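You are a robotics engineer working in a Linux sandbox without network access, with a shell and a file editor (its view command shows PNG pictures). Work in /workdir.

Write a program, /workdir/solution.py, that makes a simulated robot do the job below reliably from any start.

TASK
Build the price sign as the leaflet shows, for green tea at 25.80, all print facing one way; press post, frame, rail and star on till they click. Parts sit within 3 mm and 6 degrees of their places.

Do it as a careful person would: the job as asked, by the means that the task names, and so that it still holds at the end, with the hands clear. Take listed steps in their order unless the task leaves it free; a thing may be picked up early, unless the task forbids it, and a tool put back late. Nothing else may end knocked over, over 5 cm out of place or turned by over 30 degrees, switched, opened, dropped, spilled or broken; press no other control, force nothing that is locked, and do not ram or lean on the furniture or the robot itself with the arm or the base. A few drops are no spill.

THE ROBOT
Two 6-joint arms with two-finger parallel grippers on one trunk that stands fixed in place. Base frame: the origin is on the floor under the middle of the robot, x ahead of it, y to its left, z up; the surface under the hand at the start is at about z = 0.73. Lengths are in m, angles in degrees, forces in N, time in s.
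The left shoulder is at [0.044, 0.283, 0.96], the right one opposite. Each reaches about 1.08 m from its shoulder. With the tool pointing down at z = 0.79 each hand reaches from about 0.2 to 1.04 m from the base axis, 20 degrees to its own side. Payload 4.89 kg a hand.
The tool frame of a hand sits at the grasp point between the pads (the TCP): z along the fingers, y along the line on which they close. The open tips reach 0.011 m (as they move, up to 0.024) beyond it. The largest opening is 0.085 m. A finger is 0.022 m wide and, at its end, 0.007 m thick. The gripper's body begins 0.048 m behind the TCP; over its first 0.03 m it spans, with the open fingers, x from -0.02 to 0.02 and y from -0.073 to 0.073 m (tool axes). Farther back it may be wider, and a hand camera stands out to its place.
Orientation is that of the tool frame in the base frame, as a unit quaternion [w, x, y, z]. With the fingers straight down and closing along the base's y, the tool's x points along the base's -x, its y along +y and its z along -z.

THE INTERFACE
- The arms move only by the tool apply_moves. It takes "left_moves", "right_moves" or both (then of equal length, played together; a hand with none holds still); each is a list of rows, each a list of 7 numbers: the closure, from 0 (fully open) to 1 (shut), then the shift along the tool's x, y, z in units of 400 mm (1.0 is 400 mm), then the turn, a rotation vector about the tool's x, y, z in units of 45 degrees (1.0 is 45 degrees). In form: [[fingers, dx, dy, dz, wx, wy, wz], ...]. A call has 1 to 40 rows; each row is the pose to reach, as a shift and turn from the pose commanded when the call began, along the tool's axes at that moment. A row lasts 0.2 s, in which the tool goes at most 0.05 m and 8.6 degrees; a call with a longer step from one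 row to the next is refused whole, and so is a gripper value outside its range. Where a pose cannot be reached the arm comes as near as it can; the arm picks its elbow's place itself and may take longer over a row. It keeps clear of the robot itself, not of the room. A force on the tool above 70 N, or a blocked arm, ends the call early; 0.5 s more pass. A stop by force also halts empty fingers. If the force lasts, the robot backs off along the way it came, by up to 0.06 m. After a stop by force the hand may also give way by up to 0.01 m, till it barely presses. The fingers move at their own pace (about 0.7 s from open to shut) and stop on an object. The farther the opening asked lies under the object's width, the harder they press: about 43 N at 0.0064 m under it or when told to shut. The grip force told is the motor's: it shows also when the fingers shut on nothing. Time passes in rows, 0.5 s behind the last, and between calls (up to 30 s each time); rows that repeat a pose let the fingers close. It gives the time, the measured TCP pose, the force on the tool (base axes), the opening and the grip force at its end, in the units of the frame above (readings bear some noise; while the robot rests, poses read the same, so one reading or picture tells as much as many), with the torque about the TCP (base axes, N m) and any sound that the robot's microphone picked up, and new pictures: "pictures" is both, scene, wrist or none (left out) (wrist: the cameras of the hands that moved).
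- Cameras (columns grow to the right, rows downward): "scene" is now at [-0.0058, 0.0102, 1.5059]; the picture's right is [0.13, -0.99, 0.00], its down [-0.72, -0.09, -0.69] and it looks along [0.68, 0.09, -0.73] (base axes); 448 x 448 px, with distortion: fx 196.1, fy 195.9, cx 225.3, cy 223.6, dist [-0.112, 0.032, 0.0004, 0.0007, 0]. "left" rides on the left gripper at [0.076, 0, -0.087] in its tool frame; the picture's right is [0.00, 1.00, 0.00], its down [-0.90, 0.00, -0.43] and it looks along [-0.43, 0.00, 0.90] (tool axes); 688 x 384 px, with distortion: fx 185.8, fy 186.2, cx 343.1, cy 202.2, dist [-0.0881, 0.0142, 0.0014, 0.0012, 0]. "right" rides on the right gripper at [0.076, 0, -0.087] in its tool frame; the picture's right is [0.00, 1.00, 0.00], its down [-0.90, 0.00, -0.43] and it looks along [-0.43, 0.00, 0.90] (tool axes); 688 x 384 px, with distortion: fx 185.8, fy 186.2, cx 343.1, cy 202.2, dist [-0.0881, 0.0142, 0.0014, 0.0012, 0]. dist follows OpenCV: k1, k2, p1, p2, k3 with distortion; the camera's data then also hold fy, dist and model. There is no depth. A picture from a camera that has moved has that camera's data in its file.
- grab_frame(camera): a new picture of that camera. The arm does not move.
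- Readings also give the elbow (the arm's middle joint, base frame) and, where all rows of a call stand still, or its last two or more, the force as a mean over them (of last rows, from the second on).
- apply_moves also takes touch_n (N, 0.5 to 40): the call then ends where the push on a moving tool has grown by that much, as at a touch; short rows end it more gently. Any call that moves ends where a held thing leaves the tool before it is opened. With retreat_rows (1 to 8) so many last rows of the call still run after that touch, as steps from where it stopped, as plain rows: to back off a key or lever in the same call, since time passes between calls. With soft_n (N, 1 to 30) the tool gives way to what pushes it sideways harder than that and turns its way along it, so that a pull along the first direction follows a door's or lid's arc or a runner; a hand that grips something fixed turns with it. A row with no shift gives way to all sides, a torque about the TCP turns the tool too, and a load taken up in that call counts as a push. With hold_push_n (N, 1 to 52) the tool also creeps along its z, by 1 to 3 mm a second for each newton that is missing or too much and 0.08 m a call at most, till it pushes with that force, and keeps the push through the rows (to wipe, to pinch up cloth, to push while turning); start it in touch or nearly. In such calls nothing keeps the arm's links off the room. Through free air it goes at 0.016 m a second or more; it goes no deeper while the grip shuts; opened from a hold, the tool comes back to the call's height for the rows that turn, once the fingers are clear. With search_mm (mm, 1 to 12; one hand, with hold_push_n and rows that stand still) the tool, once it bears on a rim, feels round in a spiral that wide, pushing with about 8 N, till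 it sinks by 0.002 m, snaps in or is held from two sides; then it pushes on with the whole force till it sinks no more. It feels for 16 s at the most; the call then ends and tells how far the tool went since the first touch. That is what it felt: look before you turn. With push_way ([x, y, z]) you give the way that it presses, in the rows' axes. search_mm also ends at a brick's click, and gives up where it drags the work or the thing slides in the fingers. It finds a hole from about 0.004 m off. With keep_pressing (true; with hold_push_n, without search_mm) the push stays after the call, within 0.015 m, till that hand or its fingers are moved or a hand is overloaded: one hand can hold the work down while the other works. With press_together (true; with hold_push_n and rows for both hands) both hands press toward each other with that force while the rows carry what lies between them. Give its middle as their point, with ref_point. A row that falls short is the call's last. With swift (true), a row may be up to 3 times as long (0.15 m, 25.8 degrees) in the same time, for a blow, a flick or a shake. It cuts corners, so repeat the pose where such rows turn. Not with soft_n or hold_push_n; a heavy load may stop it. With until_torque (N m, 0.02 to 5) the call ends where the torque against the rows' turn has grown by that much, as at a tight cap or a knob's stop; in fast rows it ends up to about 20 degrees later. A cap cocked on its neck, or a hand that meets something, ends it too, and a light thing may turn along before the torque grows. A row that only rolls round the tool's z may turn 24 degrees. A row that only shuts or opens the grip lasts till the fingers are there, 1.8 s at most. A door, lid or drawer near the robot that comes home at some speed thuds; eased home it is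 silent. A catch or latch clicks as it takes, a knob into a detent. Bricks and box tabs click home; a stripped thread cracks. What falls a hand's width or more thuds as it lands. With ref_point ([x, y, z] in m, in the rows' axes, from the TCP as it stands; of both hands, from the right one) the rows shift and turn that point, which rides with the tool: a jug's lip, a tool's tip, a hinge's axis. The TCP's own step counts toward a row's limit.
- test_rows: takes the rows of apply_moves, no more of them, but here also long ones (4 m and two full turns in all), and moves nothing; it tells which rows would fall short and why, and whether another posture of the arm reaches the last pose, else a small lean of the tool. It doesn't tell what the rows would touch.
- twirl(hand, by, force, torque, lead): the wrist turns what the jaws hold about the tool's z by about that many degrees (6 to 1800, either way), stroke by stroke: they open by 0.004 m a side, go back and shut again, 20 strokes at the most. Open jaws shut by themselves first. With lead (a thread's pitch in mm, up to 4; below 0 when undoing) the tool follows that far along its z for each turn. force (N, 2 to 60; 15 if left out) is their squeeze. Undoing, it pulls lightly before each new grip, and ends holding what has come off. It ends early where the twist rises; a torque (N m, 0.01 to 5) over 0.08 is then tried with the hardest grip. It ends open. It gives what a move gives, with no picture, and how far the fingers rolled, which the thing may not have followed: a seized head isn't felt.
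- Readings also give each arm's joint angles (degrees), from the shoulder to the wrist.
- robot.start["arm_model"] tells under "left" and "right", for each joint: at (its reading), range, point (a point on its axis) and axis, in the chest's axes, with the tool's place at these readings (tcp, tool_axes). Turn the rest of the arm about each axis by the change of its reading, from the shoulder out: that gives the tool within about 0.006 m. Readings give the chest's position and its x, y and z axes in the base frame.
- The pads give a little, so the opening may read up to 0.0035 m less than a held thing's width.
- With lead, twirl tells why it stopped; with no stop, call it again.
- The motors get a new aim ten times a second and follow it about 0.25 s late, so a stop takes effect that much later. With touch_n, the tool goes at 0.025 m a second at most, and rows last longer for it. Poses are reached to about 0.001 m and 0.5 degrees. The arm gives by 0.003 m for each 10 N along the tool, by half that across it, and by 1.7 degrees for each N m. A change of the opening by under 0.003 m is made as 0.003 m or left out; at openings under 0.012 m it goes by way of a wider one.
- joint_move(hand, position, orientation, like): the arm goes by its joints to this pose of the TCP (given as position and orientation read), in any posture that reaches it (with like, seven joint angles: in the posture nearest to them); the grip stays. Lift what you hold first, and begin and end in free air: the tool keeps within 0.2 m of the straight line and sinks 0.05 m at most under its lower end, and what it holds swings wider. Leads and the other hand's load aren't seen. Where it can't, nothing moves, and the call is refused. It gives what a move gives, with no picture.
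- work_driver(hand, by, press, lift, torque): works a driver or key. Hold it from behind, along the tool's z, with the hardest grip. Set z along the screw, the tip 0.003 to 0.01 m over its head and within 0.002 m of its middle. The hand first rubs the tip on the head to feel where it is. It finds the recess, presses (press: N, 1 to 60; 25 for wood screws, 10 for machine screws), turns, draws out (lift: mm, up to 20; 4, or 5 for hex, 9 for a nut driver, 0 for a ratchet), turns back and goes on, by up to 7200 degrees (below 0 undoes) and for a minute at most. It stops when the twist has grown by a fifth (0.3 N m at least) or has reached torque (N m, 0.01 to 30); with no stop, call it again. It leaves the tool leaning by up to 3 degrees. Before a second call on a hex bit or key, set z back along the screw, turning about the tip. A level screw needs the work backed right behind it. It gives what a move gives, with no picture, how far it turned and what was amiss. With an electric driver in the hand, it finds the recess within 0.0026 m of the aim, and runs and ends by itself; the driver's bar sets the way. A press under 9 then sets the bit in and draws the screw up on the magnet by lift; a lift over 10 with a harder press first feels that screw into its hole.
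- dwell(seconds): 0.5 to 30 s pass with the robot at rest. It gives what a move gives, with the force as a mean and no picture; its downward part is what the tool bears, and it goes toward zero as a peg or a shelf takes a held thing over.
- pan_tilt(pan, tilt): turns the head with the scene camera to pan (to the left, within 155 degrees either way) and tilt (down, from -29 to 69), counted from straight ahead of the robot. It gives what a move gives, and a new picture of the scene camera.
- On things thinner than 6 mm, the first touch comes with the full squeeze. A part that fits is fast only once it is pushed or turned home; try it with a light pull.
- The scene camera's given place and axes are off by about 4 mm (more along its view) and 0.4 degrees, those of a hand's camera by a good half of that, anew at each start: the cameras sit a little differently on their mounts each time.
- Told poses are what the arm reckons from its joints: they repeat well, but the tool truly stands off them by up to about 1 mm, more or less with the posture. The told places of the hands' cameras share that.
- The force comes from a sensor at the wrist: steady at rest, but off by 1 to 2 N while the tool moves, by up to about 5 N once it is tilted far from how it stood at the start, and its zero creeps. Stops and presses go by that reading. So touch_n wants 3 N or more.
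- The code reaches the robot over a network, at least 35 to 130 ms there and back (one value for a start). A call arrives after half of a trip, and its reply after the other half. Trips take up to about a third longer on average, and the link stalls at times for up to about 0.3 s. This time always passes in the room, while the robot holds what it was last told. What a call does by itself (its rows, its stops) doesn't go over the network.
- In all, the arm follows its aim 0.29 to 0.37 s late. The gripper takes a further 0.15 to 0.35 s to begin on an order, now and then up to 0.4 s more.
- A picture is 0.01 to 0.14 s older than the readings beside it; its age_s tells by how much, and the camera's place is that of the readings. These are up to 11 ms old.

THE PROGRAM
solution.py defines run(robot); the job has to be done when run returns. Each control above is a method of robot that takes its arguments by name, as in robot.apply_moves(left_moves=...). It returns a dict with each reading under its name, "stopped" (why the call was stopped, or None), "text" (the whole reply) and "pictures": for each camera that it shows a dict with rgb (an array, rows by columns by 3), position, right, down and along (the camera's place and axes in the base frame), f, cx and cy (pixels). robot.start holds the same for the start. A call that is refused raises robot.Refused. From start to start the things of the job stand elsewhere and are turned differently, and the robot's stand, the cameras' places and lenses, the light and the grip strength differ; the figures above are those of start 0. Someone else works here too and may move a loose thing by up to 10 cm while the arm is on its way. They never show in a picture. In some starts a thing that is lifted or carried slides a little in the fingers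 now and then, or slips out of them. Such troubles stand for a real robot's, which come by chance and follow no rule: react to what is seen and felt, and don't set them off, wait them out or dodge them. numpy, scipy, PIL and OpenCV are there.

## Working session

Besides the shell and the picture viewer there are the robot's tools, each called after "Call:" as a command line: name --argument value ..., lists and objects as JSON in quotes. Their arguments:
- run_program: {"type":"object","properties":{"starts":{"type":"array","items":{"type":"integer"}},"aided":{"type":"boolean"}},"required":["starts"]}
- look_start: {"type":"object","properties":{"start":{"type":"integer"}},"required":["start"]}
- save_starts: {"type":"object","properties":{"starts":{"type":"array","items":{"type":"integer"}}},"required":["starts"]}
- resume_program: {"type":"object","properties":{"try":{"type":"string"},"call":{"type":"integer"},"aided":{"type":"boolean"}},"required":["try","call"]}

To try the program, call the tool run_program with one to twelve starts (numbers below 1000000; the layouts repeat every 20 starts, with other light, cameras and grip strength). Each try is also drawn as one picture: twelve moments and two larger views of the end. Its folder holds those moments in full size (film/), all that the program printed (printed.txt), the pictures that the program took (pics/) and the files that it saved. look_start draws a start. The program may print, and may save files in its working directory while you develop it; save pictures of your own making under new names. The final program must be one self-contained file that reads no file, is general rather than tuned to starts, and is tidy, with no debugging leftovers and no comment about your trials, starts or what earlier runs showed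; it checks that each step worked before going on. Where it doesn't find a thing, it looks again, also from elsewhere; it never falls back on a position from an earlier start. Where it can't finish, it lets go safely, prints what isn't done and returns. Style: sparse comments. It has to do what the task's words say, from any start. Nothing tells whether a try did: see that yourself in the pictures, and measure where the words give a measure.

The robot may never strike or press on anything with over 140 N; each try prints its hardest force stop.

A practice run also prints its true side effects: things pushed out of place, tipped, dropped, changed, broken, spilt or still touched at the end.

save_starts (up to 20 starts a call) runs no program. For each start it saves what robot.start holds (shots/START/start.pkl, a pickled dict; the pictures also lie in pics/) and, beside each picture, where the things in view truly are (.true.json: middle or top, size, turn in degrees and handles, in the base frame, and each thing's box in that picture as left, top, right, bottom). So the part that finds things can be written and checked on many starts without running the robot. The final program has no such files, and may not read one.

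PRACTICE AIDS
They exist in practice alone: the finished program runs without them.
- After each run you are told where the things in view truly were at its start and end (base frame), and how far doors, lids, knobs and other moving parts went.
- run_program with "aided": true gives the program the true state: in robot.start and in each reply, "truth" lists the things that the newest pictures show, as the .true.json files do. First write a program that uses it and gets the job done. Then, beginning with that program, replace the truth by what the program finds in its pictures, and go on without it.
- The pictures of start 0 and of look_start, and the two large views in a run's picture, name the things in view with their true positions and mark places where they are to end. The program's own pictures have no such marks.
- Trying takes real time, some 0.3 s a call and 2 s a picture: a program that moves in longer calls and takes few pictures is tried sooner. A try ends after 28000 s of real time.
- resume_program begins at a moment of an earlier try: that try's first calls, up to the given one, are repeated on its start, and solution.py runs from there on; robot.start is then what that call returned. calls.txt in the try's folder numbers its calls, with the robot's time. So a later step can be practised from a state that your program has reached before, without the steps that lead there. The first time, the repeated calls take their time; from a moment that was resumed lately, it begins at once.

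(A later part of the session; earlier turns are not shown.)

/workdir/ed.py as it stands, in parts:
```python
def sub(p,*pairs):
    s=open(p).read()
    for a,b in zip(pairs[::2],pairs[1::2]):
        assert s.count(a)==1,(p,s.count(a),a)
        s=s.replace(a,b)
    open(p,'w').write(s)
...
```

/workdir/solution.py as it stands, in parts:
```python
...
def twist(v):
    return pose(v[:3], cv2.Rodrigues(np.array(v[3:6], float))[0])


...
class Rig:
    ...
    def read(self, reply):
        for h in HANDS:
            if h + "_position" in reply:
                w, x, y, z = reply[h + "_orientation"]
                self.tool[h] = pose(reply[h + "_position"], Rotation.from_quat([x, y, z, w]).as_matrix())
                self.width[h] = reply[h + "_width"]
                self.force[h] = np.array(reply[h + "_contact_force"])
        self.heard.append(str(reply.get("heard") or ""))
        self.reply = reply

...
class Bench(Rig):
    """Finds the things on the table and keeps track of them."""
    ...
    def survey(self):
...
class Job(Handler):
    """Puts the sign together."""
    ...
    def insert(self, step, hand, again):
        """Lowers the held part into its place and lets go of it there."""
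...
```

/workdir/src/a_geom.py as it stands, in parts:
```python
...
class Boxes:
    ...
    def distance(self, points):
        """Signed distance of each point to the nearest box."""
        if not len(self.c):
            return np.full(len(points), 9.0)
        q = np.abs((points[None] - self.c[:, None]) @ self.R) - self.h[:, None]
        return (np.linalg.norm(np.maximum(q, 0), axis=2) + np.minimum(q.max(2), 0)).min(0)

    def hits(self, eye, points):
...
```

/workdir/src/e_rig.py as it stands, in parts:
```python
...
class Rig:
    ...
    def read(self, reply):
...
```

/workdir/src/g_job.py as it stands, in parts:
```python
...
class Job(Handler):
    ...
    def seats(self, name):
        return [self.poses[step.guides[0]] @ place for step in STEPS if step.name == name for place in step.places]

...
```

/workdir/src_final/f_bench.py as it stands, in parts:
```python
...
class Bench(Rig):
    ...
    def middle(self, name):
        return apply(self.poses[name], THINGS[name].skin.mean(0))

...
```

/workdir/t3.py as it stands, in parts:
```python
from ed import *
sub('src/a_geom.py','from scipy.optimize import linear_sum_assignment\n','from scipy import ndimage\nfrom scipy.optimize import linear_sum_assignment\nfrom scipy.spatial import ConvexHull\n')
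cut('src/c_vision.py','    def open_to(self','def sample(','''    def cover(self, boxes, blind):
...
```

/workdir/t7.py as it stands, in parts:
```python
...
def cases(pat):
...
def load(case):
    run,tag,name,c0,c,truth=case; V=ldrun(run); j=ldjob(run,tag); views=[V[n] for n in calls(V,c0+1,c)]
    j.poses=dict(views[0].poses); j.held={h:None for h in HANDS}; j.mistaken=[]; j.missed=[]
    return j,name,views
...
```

Call:
run_program --starts '[100,101,102,103,104,105,106,107,108,109]'

```text
start 100: the program ran to its end; ended at 1609 s after 835 calls; force stops 0; side effects: none; picture: runs/029_start100/film.png
truly, at the start (base frame, m): sign foot middle [0.565, 0.104, 0.746], turned -90.0 degrees; figure eight tile middle [0.636, -0.098, 0.768], turned -89.0 degrees; point tile middle [0.638, -0.206, 0.768], turned -89.0 degrees; figure two tile middle [0.639, -0.26, 0.768], turned -89.0 degrees; figure zero tile middle [0.692, -0.118, 0.79], turned -89.0 degrees; white currency tile middle [0.694, -0.176, 0.79], turned -89.0 degrees; figure five tile middle [0.696, -0.292, 0.79], turned -89.0 degrees; green tea card middle [0.678, 0.402, 0.766], turned -88.0 degrees; sign post middle [0.771, -0.007, 0.745], turned 96.0 degrees; sign frame middle [0.789, 0.28, 0.813], turned -105.0 degrees; top rail middle [0.571, 0.392, 0.743], turned -90.0 degrees; orange star middle [0.805, -0.17, 0.772], turned -84.0 degrees; peach tea card middle [0.629, 0.4, 0.766], turned -88.0 degrees; frame rest middle [0.789, 0.28, 0.747], turned -105.0 degrees; card rack middle [0.654, 0.401, 0.742], turned -88.0 degrees; figure three tile middle [0.637, -0.152, 0.768], turned -89.0 degrees
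truly, at the end (base frame, m): sign foot middle [0.425, 0.035, 0.746], turned 178.0 degrees; figure eight tile middle [0.415, 0.051, 0.856], turned 179.0 degrees; point tile middle [0.446, 0.05, 0.856], turned 178.0 degrees; figure two tile middle [0.52, 0.048, 0.856], turned 178.0 degrees; figure zero tile middle [0.373, 0.052, 0.856], turned 178.0 degrees; white currency tile middle [0.331, 0.054, 0.856], turned 178.0 degrees; figure five tile middle [0.477, 0.049, 0.856], turned 178.0 degrees; green tea card middle [0.426, 0.021, 0.918], turned 178.0 degrees; sign post middle [0.425, 0.035, 0.779], turned -2.0 degrees; sign frame middle [0.425, 0.035, 0.874], turned 178.0 degrees; top rail middle [0.431, -0.113, 0.74], turned 168.0 degrees; orange star middle [0.422, 0.103, 0.743], turned -178.0 degrees; peach tea card middle [0.629, 0.4, 0.766], turned -87.0 degrees; figure six tile middle [0.639, -0.315, 0.768], turned -89.0 degrees; card rack middle [0.654, 0.401, 0.742], turned -87.0 degrees; cup holder middle [0.595, -0.595, 0.745], turned -90.0 degrees
Stopped: the star did not stay in its place. Not fitted: star.
In doubt: no click was heard from the rail.

start 101: the program ran to its end; ended at 776 s after 436 calls; force stops 0; side effects: none; picture: runs/029_start101/film.png
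truly, at the start (base frame, m): sign foot middle [0.51, 0.063, 0.746], turned -66.0 degrees; figure eight tile middle [0.47, -0.094, 0.768], turned -88.0 degrees; point tile middle [0.474, -0.202, 0.768], turned -88.0 degrees; figure two tile middle [0.475, -0.256, 0.768], turned -88.0 degrees; figure zero tile middle [0.527, -0.113, 0.79], turned -88.0 degrees; white currency tile middle [0.529, -0.171, 0.79], turned -88.0 degrees; figure five tile middle [0.532, -0.287, 0.79], turned -88.0 degrees; green tea card middle [0.579, 0.356, 0.766], turned -90.0 degrees; sign post middle [0.618, -0.255, 0.74], turned -17.0 degrees; sign frame middle [0.769, 0.394, 0.803], turned 176.0 degrees; top rail middle [0.467, 0.339, 0.743], turned -96.0 degrees; orange star middle [0.706, -0.179, 0.772], turned -88.0 degrees; figure nine tile middle [0.531, -0.229, 0.79], turned -88.0 degrees; frame rest middle [0.695, 0.355, 0.747], turned -90.0 degrees; peach tea card middle [0.529, 0.355, 0.766], turned -90.0 degrees; figure six tile middle [0.477, -0.31, 0.768], turned -88.0 degrees
truly, at the end (base frame, m): sign foot middle [0.45, 0.073, 0.746], turned 180.0 degrees; figure eight tile middle [0.438, 0.088, 0.856], turned -179.0 degrees; point tile middle [0.469, 0.089, 0.856], turned -180.0 degrees; figure two tile middle [0.543, 0.089, 0.856], turned -179.0 degrees; figure zero tile middle [0.395, 0.088, 0.856], turned -180.0 degrees; white currency tile middle [0.354, 0.088, 0.856], turned -179.0 degrees; figure five tile middle [0.5, 0.089, 0.856], turned -180.0 degrees; green tea card middle [0.45, 0.059, 0.918], turned -180.0 degrees; sign post middle [0.45, 0.073, 0.779], turned 0.0 degrees; sign frame middle [0.45, 0.073, 0.874], turned -180.0 degrees; top rail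 middle [0.45, 0.058, 0.953], turned -180.0 degrees; orange star middle [0.45, 0.058, 0.987], turned -179.0 degrees; figure six tile middle [0.473, -0.31, 0.768], turned -89.0 degrees; peach tea card middle [0.529, 0.355, 0.766], turned -90.0 degrees; figure nine tile middle [0.527, -0.23, 0.79], turned -89.0 degrees; card rack middle [0.553, 0.355, 0.742], turned -90.0 degrees

start 102: the program ran to its end; ended at 634 s after 370 calls; force stops 0; side effects: none; picture: runs/029_start102/film.png
truly, at the start (base frame, m): sign foot middle [0.625, -0.013, 0.746], turned -145.0 degrees; figure eight tile middle [0.645, -0.193, 0.768], turned -92.0 degrees; point tile middle [0.642, -0.3, 0.768], turned -92.0 degrees; figure two tile middle [0.64, -0.354, 0.768], turned -92.0 degrees; figure zero tile middle [0.7, -0.215, 0.79], turned -92.0 degrees; white currency tile middle [0.699, -0.273, 0.79], turned -92.0 degrees; figure five tile middle [0.695, -0.389, 0.79], turned -92.0 degrees; green tea card middle [0.68, 0.277, 0.766], turned -86.0 degrees; sign post middle [0.825, 0.003, 0.74], turned -96.0 degrees; sign frame middle [0.8, 0.284, 0.813], turned -87.0 degrees; top rail middle [0.566, 0.285, 0.743], turned -95.0 degrees; orange star middle [0.811, -0.319, 0.772], turned -73.0 degrees; figure nine tile middle [0.697, -0.331, 0.79], turned -92.0 degrees; figure six tile middle [0.639, -0.408, 0.768], turned -92.0 degrees; tile rack middle [0.67, -0.301, 0.752], turned -92.0 degrees; figure three tile middle [0.643, -0.246, 0.768], turned -92.0 degrees
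truly, at the end (base frame, m): sign foot middle [0.453, 0.0, 0.746], turned -180.0 degrees; figure eight tile middle [0.442, 0.016, 0.856], turned 180.0 degrees; point tile middle [0.473, 0.016, 0.856], turned 180.0 degrees; figure two tile middle [0.547, 0.016, 0.856], turned 180.0 degrees; figure zero tile middle [0.399, 0.017, 0.856], turned 180.0 degrees; white currency tile middle [0.358, 0.017, 0.856], turned 180.0 degrees; figure five tile middle [0.504, 0.016, 0.856], turned 180.0 degrees; green tea card middle [0.454, -0.014, 0.918], turned 180.0 degrees; sign post middle [0.453, 0.0, 0.779], turned 0.0 degrees; sign frame middle [0.453, 0.0, 0.874], turned 180.0 degrees; top rail middle [0.453, -0.014, 0.953], turned 180.0 degrees; orange star middle [0.453, -0.014, 0.987], turned -180.0 degrees; figure six tile middle [0.637, -0.408, 0.768], turned -91.0 degrees; peach tea card middle [0.63, 0.274, 0.766], turned -86.0 degrees; figure nine tile middle [0.695, -0.331, 0.79], turned -91.0 degrees; figure three tile middle [0.641, -0.247, 0.768], turned -92.0 degrees

start 103: the program did not end by itself; ended at 25 s after 17 calls; force stops 0; side effects: none; picture: runs/029_start103/film.png
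truly, at the start (base frame, m): sign foot middle [0.664, 0.111, 0.746], turned -96.0 degrees; figure eight tile middle [0.606, -0.046, 0.768], turned -79.0 degrees; point tile middle [0.627, -0.152, 0.768], turned -79.0 degrees; figure two tile middle [0.637, -0.205, 0.768], turned -79.0 degrees; figure zero tile middle [0.665, -0.055, 0.79], turned -79.0 degrees; white currency tile middle [0.676, -0.112, 0.79], turned -79.0 degrees; figure five tile middle [0.699, -0.226, 0.79], turned -79.0 degrees; green tea card middle [0.714, 0.398, 0.766], turned -82.0 degrees; sign post middle [0.849, 0.133, 0.74], turned 76.0 degrees; sign frame middle [0.812, 0.321, 0.813], turned -91.0 degrees; top rail middle [0.577, 0.392, 0.743], turned -84.0 degrees; orange star middle [0.827, -0.169, 0.772], turned -90.0 degrees; peach tea card middle [0.665, 0.391, 0.766], turned -82.0 degrees; card rack middle [0.689, 0.395, 0.742], turned -82.0 degrees; frame rest middle [0.812, 0.321, 0.747], turned -91.0 degrees; figure nine tile middle [0.687, -0.169, 0.79], turned -79.0 degrees
truly, at the end (base frame, m): sign foot middle [0.664, 0.111, 0.746], turned -96.0 degrees; figure eight tile middle [0.606, -0.046, 0.768], turned -79.0 degrees; point tile middle [0.627, -0.152, 0.768], turned -79.0 degrees; figure two tile middle [0.637, -0.205, 0.768], turned -79.0 degrees; figure zero tile middle [0.665, -0.055, 0.79], turned -79.0 degrees; white currency tile middle [0.676, -0.112, 0.79], turned -79.0 degrees; figure five tile middle [0.699, -0.226, 0.79], turned -79.0 degrees; green tea card middle [0.714, 0.398, 0.766], turned -82.0 degrees; sign post middle [0.849, 0.133, 0.74], turned 76.0 degrees; sign frame middle [0.812, 0.321, 0.813], turned -91.0 degrees; top rail middle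 [0.577, 0.392, 0.743], turned -84.0 degrees; orange star middle [0.827, -0.169, 0.772], turned -90.0 degrees; peach tea card middle [0.665, 0.391, 0.766], turned -82.0 degrees; figure six tile middle [0.648, -0.258, 0.768], turned -79.0 degrees; card rack middle [0.689, 0.395, 0.742], turned -82.0 degrees

start 104: the program ran to its end; ended at 714 s after 405 calls; force stops 0; side effects: none; picture: runs/029_start104/film.png
truly, at the start (base frame, m): sign foot middle [0.661, 0.065, 0.746], turned 83.0 degrees; figure eight tile middle [0.593, -0.104, 0.768], turned -95.0 degrees; point tile middle [0.584, -0.212, 0.768], turned -95.0 degrees; figure two tile middle [0.579, -0.266, 0.768], turned -95.0 degrees; figure zero tile middle [0.647, -0.13, 0.79], turned -95.0 degrees; white currency tile middle [0.642, -0.187, 0.79], turned -95.0 degrees; figure five tile middle [0.632, -0.303, 0.79], turned -95.0 degrees; green tea card middle [0.684, 0.361, 0.766], turned -86.0 degrees; sign post middle [0.727, -0.163, 0.74], turned 120.0 degrees; sign frame middle [0.869, 0.423, 0.809], turned -8.0 degrees; top rail middle [0.573, 0.366, 0.743], turned -91.0 degrees; orange star middle [0.806, -0.171, 0.772], turned -88.0 degrees; figure nine tile middle [0.637, -0.245, 0.79], turned -95.0 degrees; figure three tile middle [0.588, -0.158, 0.768], turned -95.0 degrees; figure six tile middle [0.575, -0.319, 0.768], turned -95.0 degrees; tile rack middle [0.612, -0.214, 0.752], turned -95.0 degrees
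truly, at the end (base frame, m): sign foot middle [0.451, 0.08, 0.746], turned -180.0 degrees; figure eight tile middle [0.44, 0.096, 0.856], turned -180.0 degrees; point tile middle [0.471, 0.096, 0.856], turned -180.0 degrees; figure two tile middle [0.545, 0.097, 0.856], turned -179.0 degrees; figure zero tile middle [0.396, 0.096, 0.856], turned -180.0 degrees; white currency tile middle [0.355, 0.095, 0.856], turned -180.0 degrees; figure five tile middle [0.502, 0.097, 0.856], turned -179.0 degrees; green tea card middle [0.451, 0.066, 0.918], turned -180.0 degrees; sign post middle [0.451, 0.08, 0.779], turned -180.0 degrees; sign frame middle [0.451, 0.08, 0.874], turned -180.0 degrees; top rail middle [0.451, 0.066, 0.953], turned -180.0 degrees; orange star middle [0.451, 0.066, 0.987], turned -180.0 degrees; figure six tile middle [0.573, -0.32, 0.768], turned -95.0 degrees; peach tea card middle [0.634, 0.357, 0.766], turned -86.0 degrees; figure nine tile middle [0.636, -0.245, 0.79], turned -95.0 degrees; card rack middle [0.659, 0.359, 0.742], turned -86.0 degrees

start 105: the program ran to its end; ended at 705 s after 391 calls; force stops 0; side effects: none; picture: runs/029_start105/film.png
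truly, at the start (base frame, m): sign foot middle [0.778, 0.021, 0.746], turned -20.0 degrees; figure eight tile middle [0.712, -0.156, 0.768], turned -115.0 degrees; point tile middle [0.666, -0.254, 0.768], turned -115.0 degrees; figure two tile middle [0.643, -0.303, 0.768], turned -115.0 degrees; figure zero tile middle [0.754, -0.199, 0.79], turned -115.0 degrees; white currency tile middle [0.729, -0.252, 0.79], turned -115.0 degrees; figure five tile middle [0.68, -0.356, 0.79], turned -115.0 degrees; green tea card middle [0.731, 0.276, 0.766], turned -95.0 degrees; sign post middle [0.923, -0.239, 0.74], turned 87.0 degrees; sign frame middle [0.914, 0.289, 0.809], turned 174.0 degrees; top rail middle [0.617, 0.314, 0.743], turned -94.0 degrees; orange star middle [0.845, -0.25, 0.772], turned -90.0 degrees; figure nine tile middle [0.705, -0.304, 0.79], turned -115.0 degrees; figure six tile middle [0.62, -0.352, 0.768], turned -115.0 degrees; figure three tile middle [0.689, -0.205, 0.768], turned -115.0 degrees; tile rack middle [0.692, -0.266, 0.752], turned -115.0 degrees
truly, at the end (base frame, m): sign foot middle [0.461, 0.021, 0.746], turned -180.0 degrees; figure eight tile middle [0.449, 0.037, 0.856], turned -179.0 degrees; point tile middle [0.481, 0.037, 0.856], turned -179.0 degrees; figure two tile middle [0.555, 0.038, 0.856], turned -179.0 degrees; figure zero tile middle [0.407, 0.036, 0.856], turned -179.0 degrees; white currency tile middle [0.366, 0.036, 0.856], turned -179.0 degrees; figure five tile middle [0.512, 0.038, 0.856], turned -180.0 degrees; green tea card middle [0.461, 0.006, 0.918], turned -179.0 degrees; sign post middle [0.461, 0.021, 0.779], turned 0.0 degrees; sign frame middle [0.461, 0.021, 0.874], turned -179.0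 degrees; top rail middle [0.461, 0.007, 0.953], turned -179.0 degrees; orange star middle [0.461, 0.007, 0.987], turned -179.0 degrees; figure six tile middle [0.62, -0.351, 0.768], turned -115.0 degrees; figure nine tile middle [0.704, -0.304, 0.79], turned -115.0 degrees; peach tea card middle [0.681, 0.28, 0.766], turned -95.0 degrees

start 106: the program ran to its end; ended at 698 s after 386 calls; force stops 0; side effects: none; picture: runs/029_start106/film.png
truly, at the start (base frame, m): sign foot middle [0.661, 0.144, 0.746], turned 106.0 degrees; figure eight tile middle [0.611, -0.08, 0.768], turned -97.0 degrees; point tile middle [0.598, -0.188, 0.768], turned -97.0 degrees; figure two tile middle [0.591, -0.241, 0.768], turned -97.0 degrees; figure zero tile middle [0.664, -0.108, 0.79], turned -97.0 degrees; white currency tile middle [0.657, -0.166, 0.79], turned -97.0 degrees; figure five tile middle [0.643, -0.281, 0.79], turned -97.0 degrees; green tea card middle [0.645, 0.389, 0.766], turned -86.0 degrees; sign post middle [0.592, 0.0, 0.74], turned -171.0 degrees; sign frame middle [0.742, 0.416, 0.813], turned -96.0 degrees; top rail middle [0.514, 0.314, 0.743], turned 89.0 degrees; orange star middle [0.759, -0.192, 0.772], turned -95.0 degrees; figure nine tile middle [0.65, -0.223, 0.79], turned -97.0 degrees; figure three tile middle [0.604, -0.134, 0.768], turned -97.0 degrees; figure six tile middle [0.585, -0.295, 0.768], turned -97.0 degrees; tile rack middle [0.625, -0.191, 0.752], turned -97.0 degrees
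truly, at the end (base frame, m): sign foot middle [0.379, 0.03, 0.746], turned 180.0 degrees; figure eight tile middle [0.368, 0.046, 0.856], turned 180.0 degrees; point tile middle [0.399, 0.046, 0.856], turned 180.0 degrees; figure two tile middle [0.474, 0.046, 0.856], turned -180.0 degrees; figure zero tile middle [0.325, 0.047, 0.856], turned 180.0 degrees; white currency tile middle [0.284, 0.047, 0.856], turned 180.0 degrees; figure five tile middle [0.43, 0.046, 0.856], turned 180.0 degrees; green tea card middle [0.379, 0.017, 0.918], turned 180.0 degrees; sign post middle [0.379, 0.03, 0.779], turned 0.0 degrees; sign frame middle [0.379, 0.03, 0.874], turned 180.0 degrees; top rail middle [0.379, 0.016, 0.953], turned 0.0 degrees; orange star middle [0.379, 0.016, 0.987], turned 180.0 degrees; peach tea card middle [0.595, 0.386, 0.766], turned -86.0 degrees; figure six tile middle [0.579, -0.294, 0.768], turned -98.0 degrees; card rack middle [0.62, 0.388, 0.742], turned -87.0 degrees; cup holder middle [0.545, -0.595, 0.745], turned -90.0 degrees

start 107: the program ran to its end; ended at 614 s after 372 calls; force stops 0; side effects: none; picture: runs/029_start107/film.png
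truly, at the start (base frame, m): sign foot middle [0.726, 0.077, 0.746], turned 37.0 degrees; figure eight tile middle [0.59, -0.134, 0.768], turned -86.0 degrees; point tile middle [0.598, -0.242, 0.768], turned -86.0 degrees; figure two tile middle [0.602, -0.295, 0.768], turned -86.0 degrees; figure zero tile middle [0.647, -0.151, 0.79], turned -86.0 degrees; white currency tile middle [0.652, -0.209, 0.79], turned -86.0 degrees; figure five tile middle [0.66, -0.324, 0.79], turned -86.0 degrees; green tea card middle [0.675, 0.331, 0.766], turned -87.0 degrees; sign post middle [0.726, -0.083, 0.74], turned 60.0 degrees; sign frame middle [0.784, 0.359, 0.813], turned -99.0 degrees; top rail middle [0.569, 0.299, 0.743], turned 93.0 degrees; orange star middle [0.815, -0.194, 0.772], turned -83.0 degrees; figure nine tile middle [0.656, -0.266, 0.79], turned -86.0 degrees; peach tea card middle [0.625, 0.328, 0.766], turned -87.0 degrees; figure three tile middle [0.594, -0.188, 0.768], turned -86.0 degrees; figure six tile middle [0.606, -0.349, 0.768], turned -86.0 degrees
truly, at the end (base frame, m): sign foot middle [0.411, 0.03, 0.746], turned 180.0 degrees; figure eight tile middle [0.4, 0.046, 0.856], turned -180.0 degrees; point tile middle [0.431, 0.047, 0.856], turned -180.0 degrees; figure two tile middle [0.505, 0.047, 0.856], turned 180.0 degrees; figure zero tile middle [0.357, 0.046, 0.856], turned -180.0 degrees; white currency tile middle [0.316, 0.046, 0.856], turned 180.0 degrees; figure five tile middle [0.462, 0.047, 0.856], turned -180.0 degrees; green tea card middle [0.412, 0.016, 0.918], turned -180.0 degrees; sign post middle [0.411, 0.03, 0.779], turned -90.0 degrees; sign frame middle [0.411, 0.03, 0.874], turned -180.0 degrees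; top rail middle [0.411, 0.016, 0.953], turned -180.0 degrees; orange star middle [0.411, 0.016, 0.987], turned -180.0 degrees; figure six tile middle [0.606, -0.349, 0.768], turned -86.0 degrees; peach tea card middle [0.625, 0.328, 0.766], turned -87.0 degrees; figure nine tile middle [0.655, -0.266, 0.79], turned -86.0 degrees; figure three tile middle [0.593, -0.188, 0.768], turned -86.0 degrees

start 108: the program ran to its end; ended at 636 s after 370 calls; force stops 0; side effects: none; picture: runs/029_start108/film.png
truly, at the start (base frame, m): sign foot middle [0.576, 0.094, 0.746], turned 65.0 degrees; figure eight tile middle [0.492, -0.118, 0.768], turned -73.0 degrees; point tile middle [0.524, -0.221, 0.768], turned -73.0 degrees; figure two tile middle [0.539, -0.273, 0.768], turned -73.0 degrees; figure zero tile middle [0.551, -0.122, 0.79], turned -73.0 degrees; white currency tile middle [0.568, -0.177, 0.79], turned -73.0 degrees; figure five tile middle [0.603, -0.288, 0.79], turned -73.0 degrees; green tea card middle [0.575, 0.378, 0.766], turned -92.0 degrees; sign post middle [0.728, 0.073, 0.74], turned -162.0 degrees; sign frame middle [0.686, 0.372, 0.813], turned -102.0 degrees; top rail middle [0.466, 0.365, 0.743], turned -91.0 degrees; orange star middle [0.694, -0.253, 0.772], turned -90.0 degrees; figure nine tile middle [0.586, -0.233, 0.79], turned -73.0 degrees; figure six tile middle [0.555, -0.324, 0.768], turned -73.0 degrees; figure three tile middle [0.508, -0.17, 0.768], turned -73.0 degrees; tile rack middle [0.55, -0.213, 0.752], turned -73.0 degrees
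truly, at the end (base frame, m): sign foot middle [0.451, 0.08, 0.746], turned 180.0 degrees; figure eight tile middle [0.44, 0.096, 0.856], turned -180.0 degrees; point tile middle [0.471, 0.096, 0.856], turned -180.0 degrees; figure two tile middle [0.545, 0.096, 0.856], turned -180.0 degrees; figure zero tile middle [0.397, 0.096, 0.856], turned -180.0 degrees; white currency tile middle [0.355, 0.096, 0.856], turned -180.0 degrees; figure five tile middle [0.502, 0.096, 0.856], turned -180.0 degrees; green tea card middle [0.451, 0.066, 0.918], turned -180.0 degrees; sign post middle [0.451, 0.08, 0.779], turned 0.0 degrees; sign frame middle [0.451, 0.08, 0.874], turned -180.0 degrees; top rail middle [0.451, 0.066, 0.953], turned -180.0 degrees; orange star middle [0.451, 0.066, 0.987], turned -180.0 degrees; peach tea card middle [0.525, 0.38, 0.766], turned -92.0 degrees; figure six tile middle [0.555, -0.325, 0.768], turned -73.0 degrees; card rack middle [0.55, 0.379, 0.742], turned -92.0 degrees; figure nine tile middle [0.585, -0.233, 0.79], turned -73.0 degrees

start 109: the program ran to its end; ended at 642 s after 381 calls; force stops 0; side effects: none; picture: runs/029_start109/film.png
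truly, at the start (base frame, m): sign foot middle [0.588, 0.004, 0.746], turned -85.0 degrees; figure eight tile middle [0.489, -0.144, 0.768], turned -88.0 degrees; point tile middle [0.492, -0.252, 0.768], turned -88.0 degrees; figure two tile middle [0.493, -0.306, 0.768], turned -88.0 degrees; figure zero tile middle [0.545, -0.163, 0.79], turned -88.0 degrees; white currency tile middle [0.547, -0.221, 0.79], turned -88.0 degrees; figure five tile middle [0.55, -0.337, 0.79], turned -88.0 degrees; green tea card middle [0.59, 0.329, 0.766], turned -92.0 degrees; sign post middle [0.538, 0.146, 0.74], turned -149.0 degrees; sign frame middle [0.683, 0.311, 0.813], turned -94.0 degrees; top rail middle [0.464, 0.278, 0.743], turned 89.0 degrees; orange star middle [0.648, -0.316, 0.772], turned -98.0 degrees; peach tea card middle [0.54, 0.33, 0.766], turned -92.0 degrees; card rack middle [0.565, 0.329, 0.742], turned -92.0 degrees; frame rest middle [0.683, 0.311, 0.747], turned -94.0 degrees; figure nine tile middle [0.549, -0.279, 0.79], turned -88.0 degrees
truly, at the end (base frame, m): sign foot middle [0.451, -0.001, 0.746], turned 180.0 degrees; figure eight tile middle [0.439, 0.015, 0.856], turned -180.0 degrees; point tile middle [0.47, 0.015, 0.856], turned -180.0 degrees; figure two tile middle [0.545, 0.015, 0.856], turned -180.0 degrees; figure zero tile middle [0.396, 0.014, 0.856], turned -180.0 degrees; white currency tile middle [0.355, 0.015, 0.856], turned 180.0 degrees; figure five tile middle [0.501, 0.015, 0.856], turned -180.0 degrees; green tea card middle [0.451, -0.016, 0.918], turned -180.0 degrees; sign post middle [0.451, -0.001, 0.779], turned 0.0 degrees; sign frame middle [0.451, -0.001, 0.874], turned -180.0 degrees; top rail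 middle [0.451, -0.015, 0.953], turned -180.0 degrees; orange star middle [0.451, -0.015, 0.987], turned -180.0 degrees; figure six tile middle [0.493, -0.36, 0.768], turned -88.0 degrees; figure nine tile middle [0.547, -0.279, 0.79], turned -88.0 degrees; peach tea card middle [0.54, 0.33, 0.766], turned -92.0 degrees; figure three tile middle [0.488, -0.198, 0.768], turned -88.0 degrees
```

```bash
cd /workdir; ls runs/029_start103 runs/029_start103/pics; cat runs/029_start103/printed.txt; cut -c1-200 runs/029_start103/calls.txt; ls runs/029_start100; cat runs/029_start100/printed.txt
```

```text
runs/029_start103:
calls.txt
film
film.png
pics
printed.txt
solution.py

runs/029_start103/pics:
000_left.json
000_left.png
000_right.json
000_right.png
000_scene.json
000_scene.png
003_scene.json
003_scene.png
005_left.json
005_left.png
007_left.json
007_left.png
010_left.json
010_left.png
014_right.json
014_right.png
016_right.json
016_right.png
018_right.json
018_right.png
1 2.3 s apply_moves
2 4.7 s apply_moves
3 4.7 s grab_frame
4 6.4 s apply_moves
5 6.5 s grab_frame
6 8.2 s apply_moves
7 8.2 s grab_frame
8 11.1 s apply_moves
9 11.2 s grab_frame
10 14.3 s apply_moves
11 16.8 s apply_moves
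12 16.8 s grab_frame
13 18.5 s apply_moves
14 18.7 s grab_frame
15 21.6 s apply_moves
16 21.7 s grab_frame
17 24.6 s apply_moves
calls.txt
film
film.png
pics
printed.txt
solution.py
Stopped: the star did not stay in its place. Not fitted: star.
In doubt: no click was heard from the rail.
```

View /workdir/runs/029_start103/film.png

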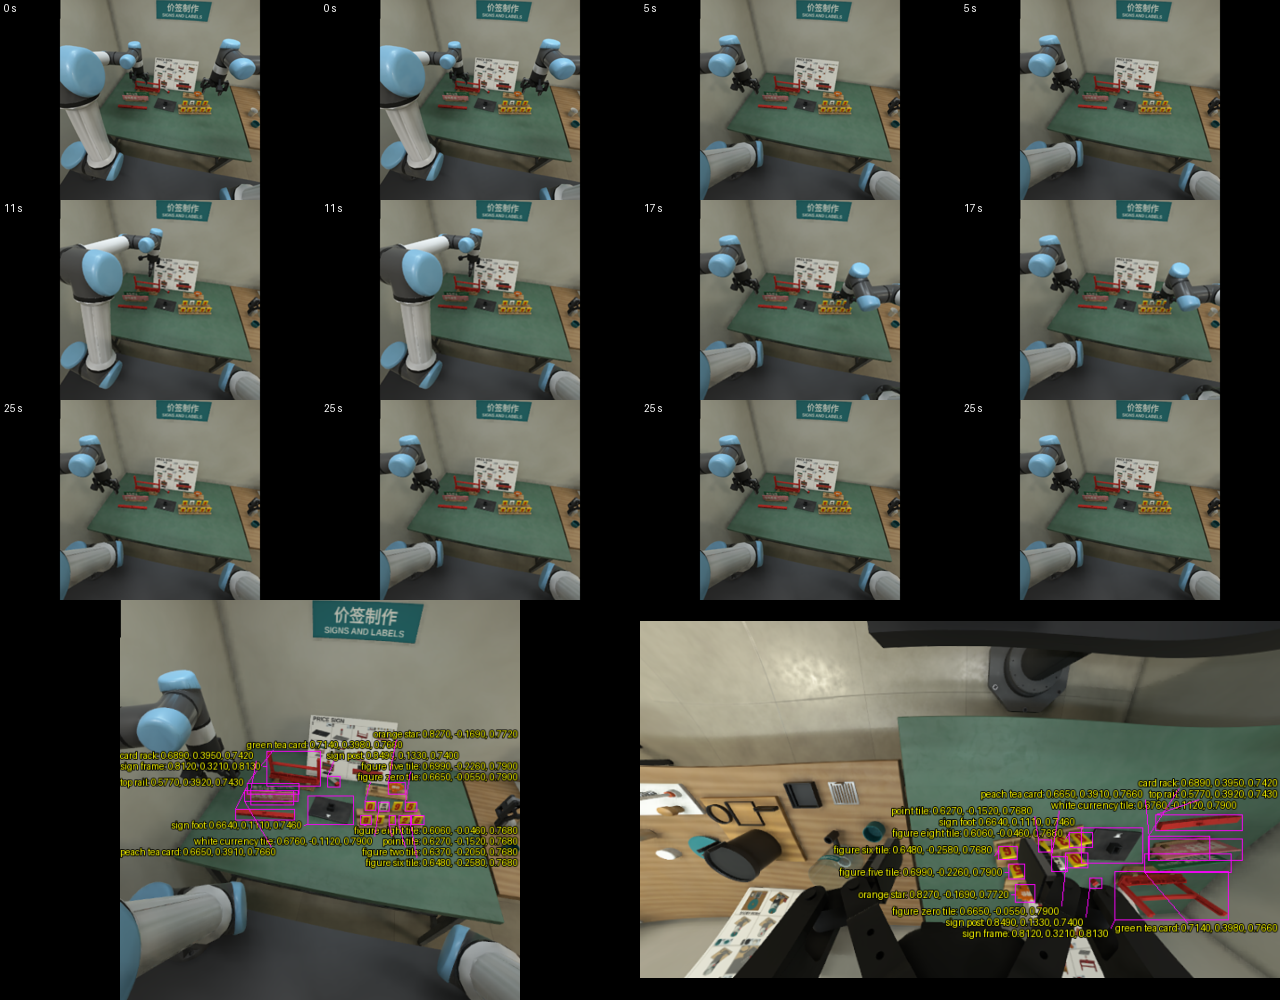

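```bash
cd /workdir && cat /sys/fs/cgroup/memory.events /sys/fs/cgroup/memory.max /sys/fs/cgroup/memory.peak 2>/dev/null; dmesg 2>/dev/null | tail; free -m; df -h /workdir /tmp | cat; cat runs/029_start103/pics/005_left.json; ls -la --time-style=full-iso runs/029_start103 runs/029_start103/pics | cut -c30-; ls -la --time-style=full-iso runs/029_start10*/pics/018_right.png runs/029_start10*/calls.txt | cut -c30-; du -sh runs
```

```text
               total        used        free      shared  buff/cache   available
Mem:            3984         371        3515          13         340        3613
Swap:              0           0           0
Filesystem      Size  Used Avail Use% Mounted on
/dev/vda        252G   11G   71G  14% /
/dev/vda        252G   11G   71G  14% /
{"position": [0.4145, 0.298, 1.0591], "right": [-0.0011, 1.0, 0.0009], "down": [0.7461, 0.0002, 0.6658], "along": [0.6658, 0.0014, -0.7461], "f": 185.8, "cx": 343.1, "cy": 202.2, "fy": 186.2, "dist": [-0.0881, 0.0142, 0.0014, 0.0012, 0], "model": "radial", "age_s": 0.102}

4096 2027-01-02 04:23:57.267195079 +0000 .
4096 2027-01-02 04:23:36.519194321 +0000 ..
 351 1970-01-01 00:00:00.000000000 +0000 calls.txt
4096 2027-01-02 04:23:57.067195072 +0000 film
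0187 1970-01-01 00:00:00.000000000 +0000 film.png
4096 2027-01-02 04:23:31.969918053 +0000 pics
   0 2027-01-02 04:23:11.483417074 +0000 printed.txt
6952 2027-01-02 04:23:10.982177024 +0000 solution.py



96 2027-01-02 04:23:31.969918053 +0000 .
96 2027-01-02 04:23:57.267195079 +0000 ..
74 1970-01-01 00:00:00.000000000 +0000 000_left.json
03 1970-01-01 00:00:00.000000000 +0000 000_left.png
71 1970-01-01 00:00:00.000000000 +0000 000_right.json
86 1970-01-01 00:00:00.000000000 +0000 000_right.png
74 1970-01-01 00:00:00.000000000 +0000 000_scene.json
00 1970-01-01 00:00:00.000000000 +0000 000_scene.png
73 1970-01-01 00:00:00.000000000 +0000 003_scene.json
02 1970-01-01 00:00:00.000000000 +0000 003_scene.png
72 1970-01-01 00:00:00.000000000 +0000 005_left.json
15 1970-01-01 00:00:00.000000000 +0000 005_left.png
72 1970-01-01 00:00:00.000000000 +0000 007_left.json
19 1970-01-01 00:00:00.000000000 +0000 007_left.png
77 1970-01-01 00:00:00.000000000 +0000 010_left.json
27 1970-01-01 00:00:00.000000000 +0000 010_left.png
73 1970-01-01 00:00:00.000000000 +0000 014_right.json
16 1970-01-01 00:00:00.000000000 +0000 014_right.png
73 1970-01-01 00:00:00.000000000 +0000 016_right.json
45 1970-01-01 00:00:00.000000000 +0000 016_right.png
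76 1970-01-01 00:00:00.000000000 +0000 018_right.json
69 1970-01-01 00:00:00.000000000 +0000 018_right.png
22 1970-01-01 00:00:00.000000000 +0000 runs/029_start100/calls.txt
12 1970-01-01 00:00:00.000000000 +0000 runs/029_start100/pics/018_right.png
72 1970-01-01 00:00:00.000000000 +0000 runs/029_start101/calls.txt
27 1970-01-01 00:00:00.000000000 +0000 runs/029_start101/pics/018_right.png
23 1970-01-01 00:00:00.000000000 +0000 runs/029_start102/calls.txt
72 1970-01-01 00:00:00.000000000 +0000 runs/029_start102/pics/018_right.png
51 1970-01-01 00:00:00.000000000 +0000 runs/029_start103/calls.txt
69 1970-01-01 00:00:00.000000000 +0000 runs/029_start103/pics/018_right.png
47 1970-01-01 00:00:00.000000000 +0000 runs/029_start104/calls.txt
04 1970-01-01 00:00:00.000000000 +0000 runs/029_start104/pics/018_right.png
13 1970-01-01 00:00:00.000000000 +0000 runs/029_start105/calls.txt
99 1970-01-01 00:00:00.000000000 +0000 runs/029_start106/calls.txt
70 1970-01-01 00:00:00.000000000 +0000 runs/029_start107/calls.txt
67 1970-01-01 00:00:00.000000000 +0000 runs/029_start107/pics/018_right.png
21 1970-01-01 00:00:00.000000000 +0000 runs/029_start108/calls.txt
82 1970-01-01 00:00:00.000000000 +0000 runs/029_start109/calls.txt
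9.2G	runs
```

View /workdir/runs/029_start100/film.png

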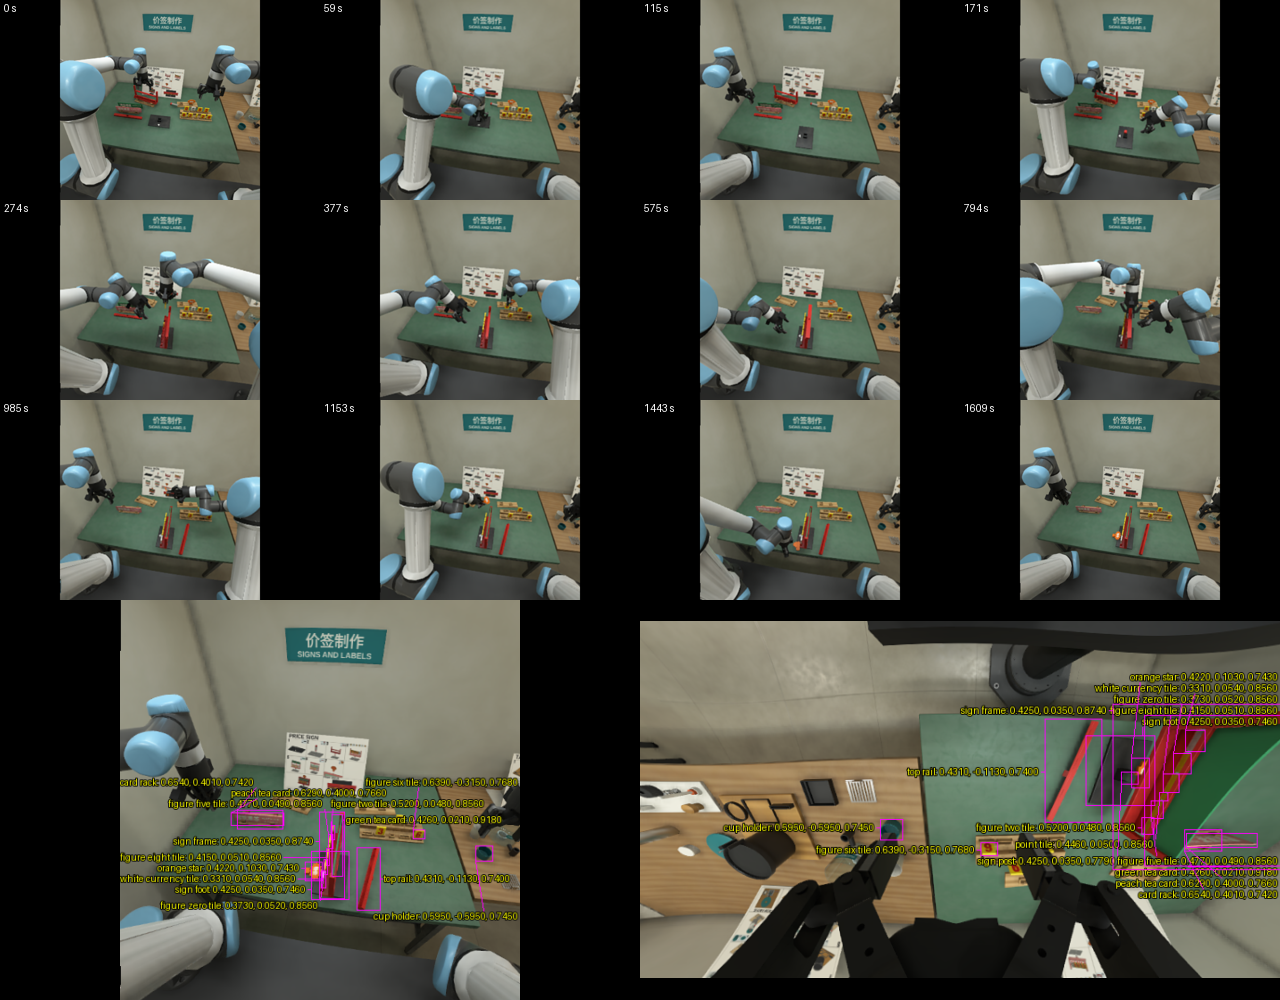

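Call:
save_starts --starts '[103]'

```text
shots/103: start.pkl, pics/000_scene.true.json, pics/000_right.true.json, pics/000_left.true.json
```

```bash
cd /workdir && cat > replay.py <<'E'
# replay.py run start : the survey of a try, from its saved pictures
import sys,glob,json,pickle,time,resource,faulthandler,os
faulthandler.enable()
import numpy as np, cv2
sys.path.insert(0,'runs/'+sys.argv[1]) if os.environ.get('OLD') else None
import solution as S
class Done(Exception): pass
class R:
    Refused=KeyError
    def __init__(s):
        s.start=pickle.load(open('shots/%s/start.pkl'%sys.argv[2],'rb'))
        s.files=[f for f in sorted(glob.glob('runs/%s/pics/*.png'%sys.argv[1])) if '/000_' not in f]
        s.tool={}
    def apply_moves(s,**k):
        h='left' if 'left_moves' in k else 'right'; r=np.array(k[h+'_moves'][-1])
        T=job.tool[h]@S.twist(r[1:]*np.repeat([0.4,np.pi/4],3)); x,y,z,w=S.Rotation.from_matrix(T[:3,:3]).as_quat()
        return {h+'_position':T[:3,3],h+'_orientation':[w,x,y,z],h+'_width':0.085,h+'_contact_force':[0,0,0],'stopped':None}
    def grab_frame(s,camera):
        if not s.files: raise Done
        f=s.files.pop(0); assert camera in f,(camera,f)
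        return {'pictures':{camera:dict(json.load(open(f[:-3]+'json')),rgb=cv2.imread(f)[:,:,::-1].copy())}}
job=S.Job(R())
old=S.Bench.search
def search(s,name,*a,**k):
    t=time.time(); T=old(s,name,*a,**k)
    print(name,None if T is None else T[:3,3].round(3),'%.1fs'%(time.time()-t),'peak %d MB'%(resource.getrusage(0).ru_maxrss/1024),flush=True); return T
S.Bench.search=search
print('start peak %d MB'%(resource.getrusage(0).ru_maxrss/1024))
try: job.survey()
except Done: print('wants more pictures')
print(job.area)
E
python3 replay.py 029_start103 103
```

```text
start peak 102 MB
leaflet [0.88  0.066 0.736] 0.9s peak 169 MB
frame [0.811 0.319 0.742] 6.5s peak 752 MB
full rack [ 0.654 -0.147  0.732] 2.4s peak 752 MB
card rack [0.688 0.393 0.731] 1.2s peak 752 MB
rail [0.575 0.39  0.732] 0.7s peak 752 MB
foot [0.665 0.109 0.729] 1.0s peak 752 MB
card [0.713 0.396 0.738] 0.8s peak 752 MB
star [ 0.824 -0.171  0.745] 0.9s peak 752 MB
star rack [ 0.827 -0.135  0.731] 0.8s peak 752 MB
post [0.871 0.161 0.74 ] 3.7s peak 752 MB
frame rest [0.811 0.319 0.729] 0.8s peak 752 MB
[[ 0.285  1.08 ]
 [-0.52   0.675]]
```

```bash
cd /workdir && python3 - <<'E'
from ed import sub
sub('src/a_geom.py','''            return np.full(len(points), 9.0)
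''','''            return np.full(len(points), 9.0)
        if len(points) * len(self.c) > 200000:
            return np.concatenate([self.distance(half) for half in np.array_split(points, 2)])
''')
E
./build.sh final; python3 replay.py 029_start103 103; cat > t26.py <<'E'
# peak memory of the recovery searches
import resource
exec(open('t7.py').read().split("if __name__")[0])
import tracemalloc
C=list(cases('025*')); done=set()
for case in C:
    if case[2] in done: continue
    done.add(case[2])
    j,name,views=load(case); c=j.middle(name); t=time.time()
    tracemalloc.start()
    T=j.search(name,views*3,None,j.seats(name),loose=True)
    print(name,len(views)*3,'%.0f MB'%(tracemalloc.get_traced_memory()[1]/1e6),'%.0fs'%(time.time()-t),flush=True); tracemalloc.stop()
E
OMP_NUM_THREADS=1 python3 t26.py
```

```text
start peak 102 MB
leaflet [0.88  0.066 0.736] 0.8s peak 170 MB
frame [0.811 0.319 0.742] 4.7s peak 190 MB
full rack [ 0.654 -0.147  0.732] 2.0s peak 190 MB
card rack [0.688 0.393 0.731] 1.1s peak 190 MB
rail [0.575 0.39  0.732] 0.6s peak 190 MB
foot [0.665 0.109 0.729] 0.8s peak 190 MB
card [0.713 0.396 0.738] 0.6s peak 190 MB
star [ 0.824 -0.171  0.745] 0.8s peak 190 MB
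star rack [ 0.827 -0.135  0.731] 0.6s peak 190 MB
post [0.871 0.161 0.74 ] 3.3s peak 203 MB
frame rest [0.811 0.319 0.729] 0.6s peak 203 MB
[[ 0.285  1.08 ]
 [-0.52   0.675]]
post 12 110 MB 8s
. 12 194 MB 8s
5 12 194 MB 9s
yuan 12 261 MB 30s
rail 12 194 MB 10s
star 12 201 MB 9s
frame 12 230 MB 20s
card 12 206 MB 11s
```

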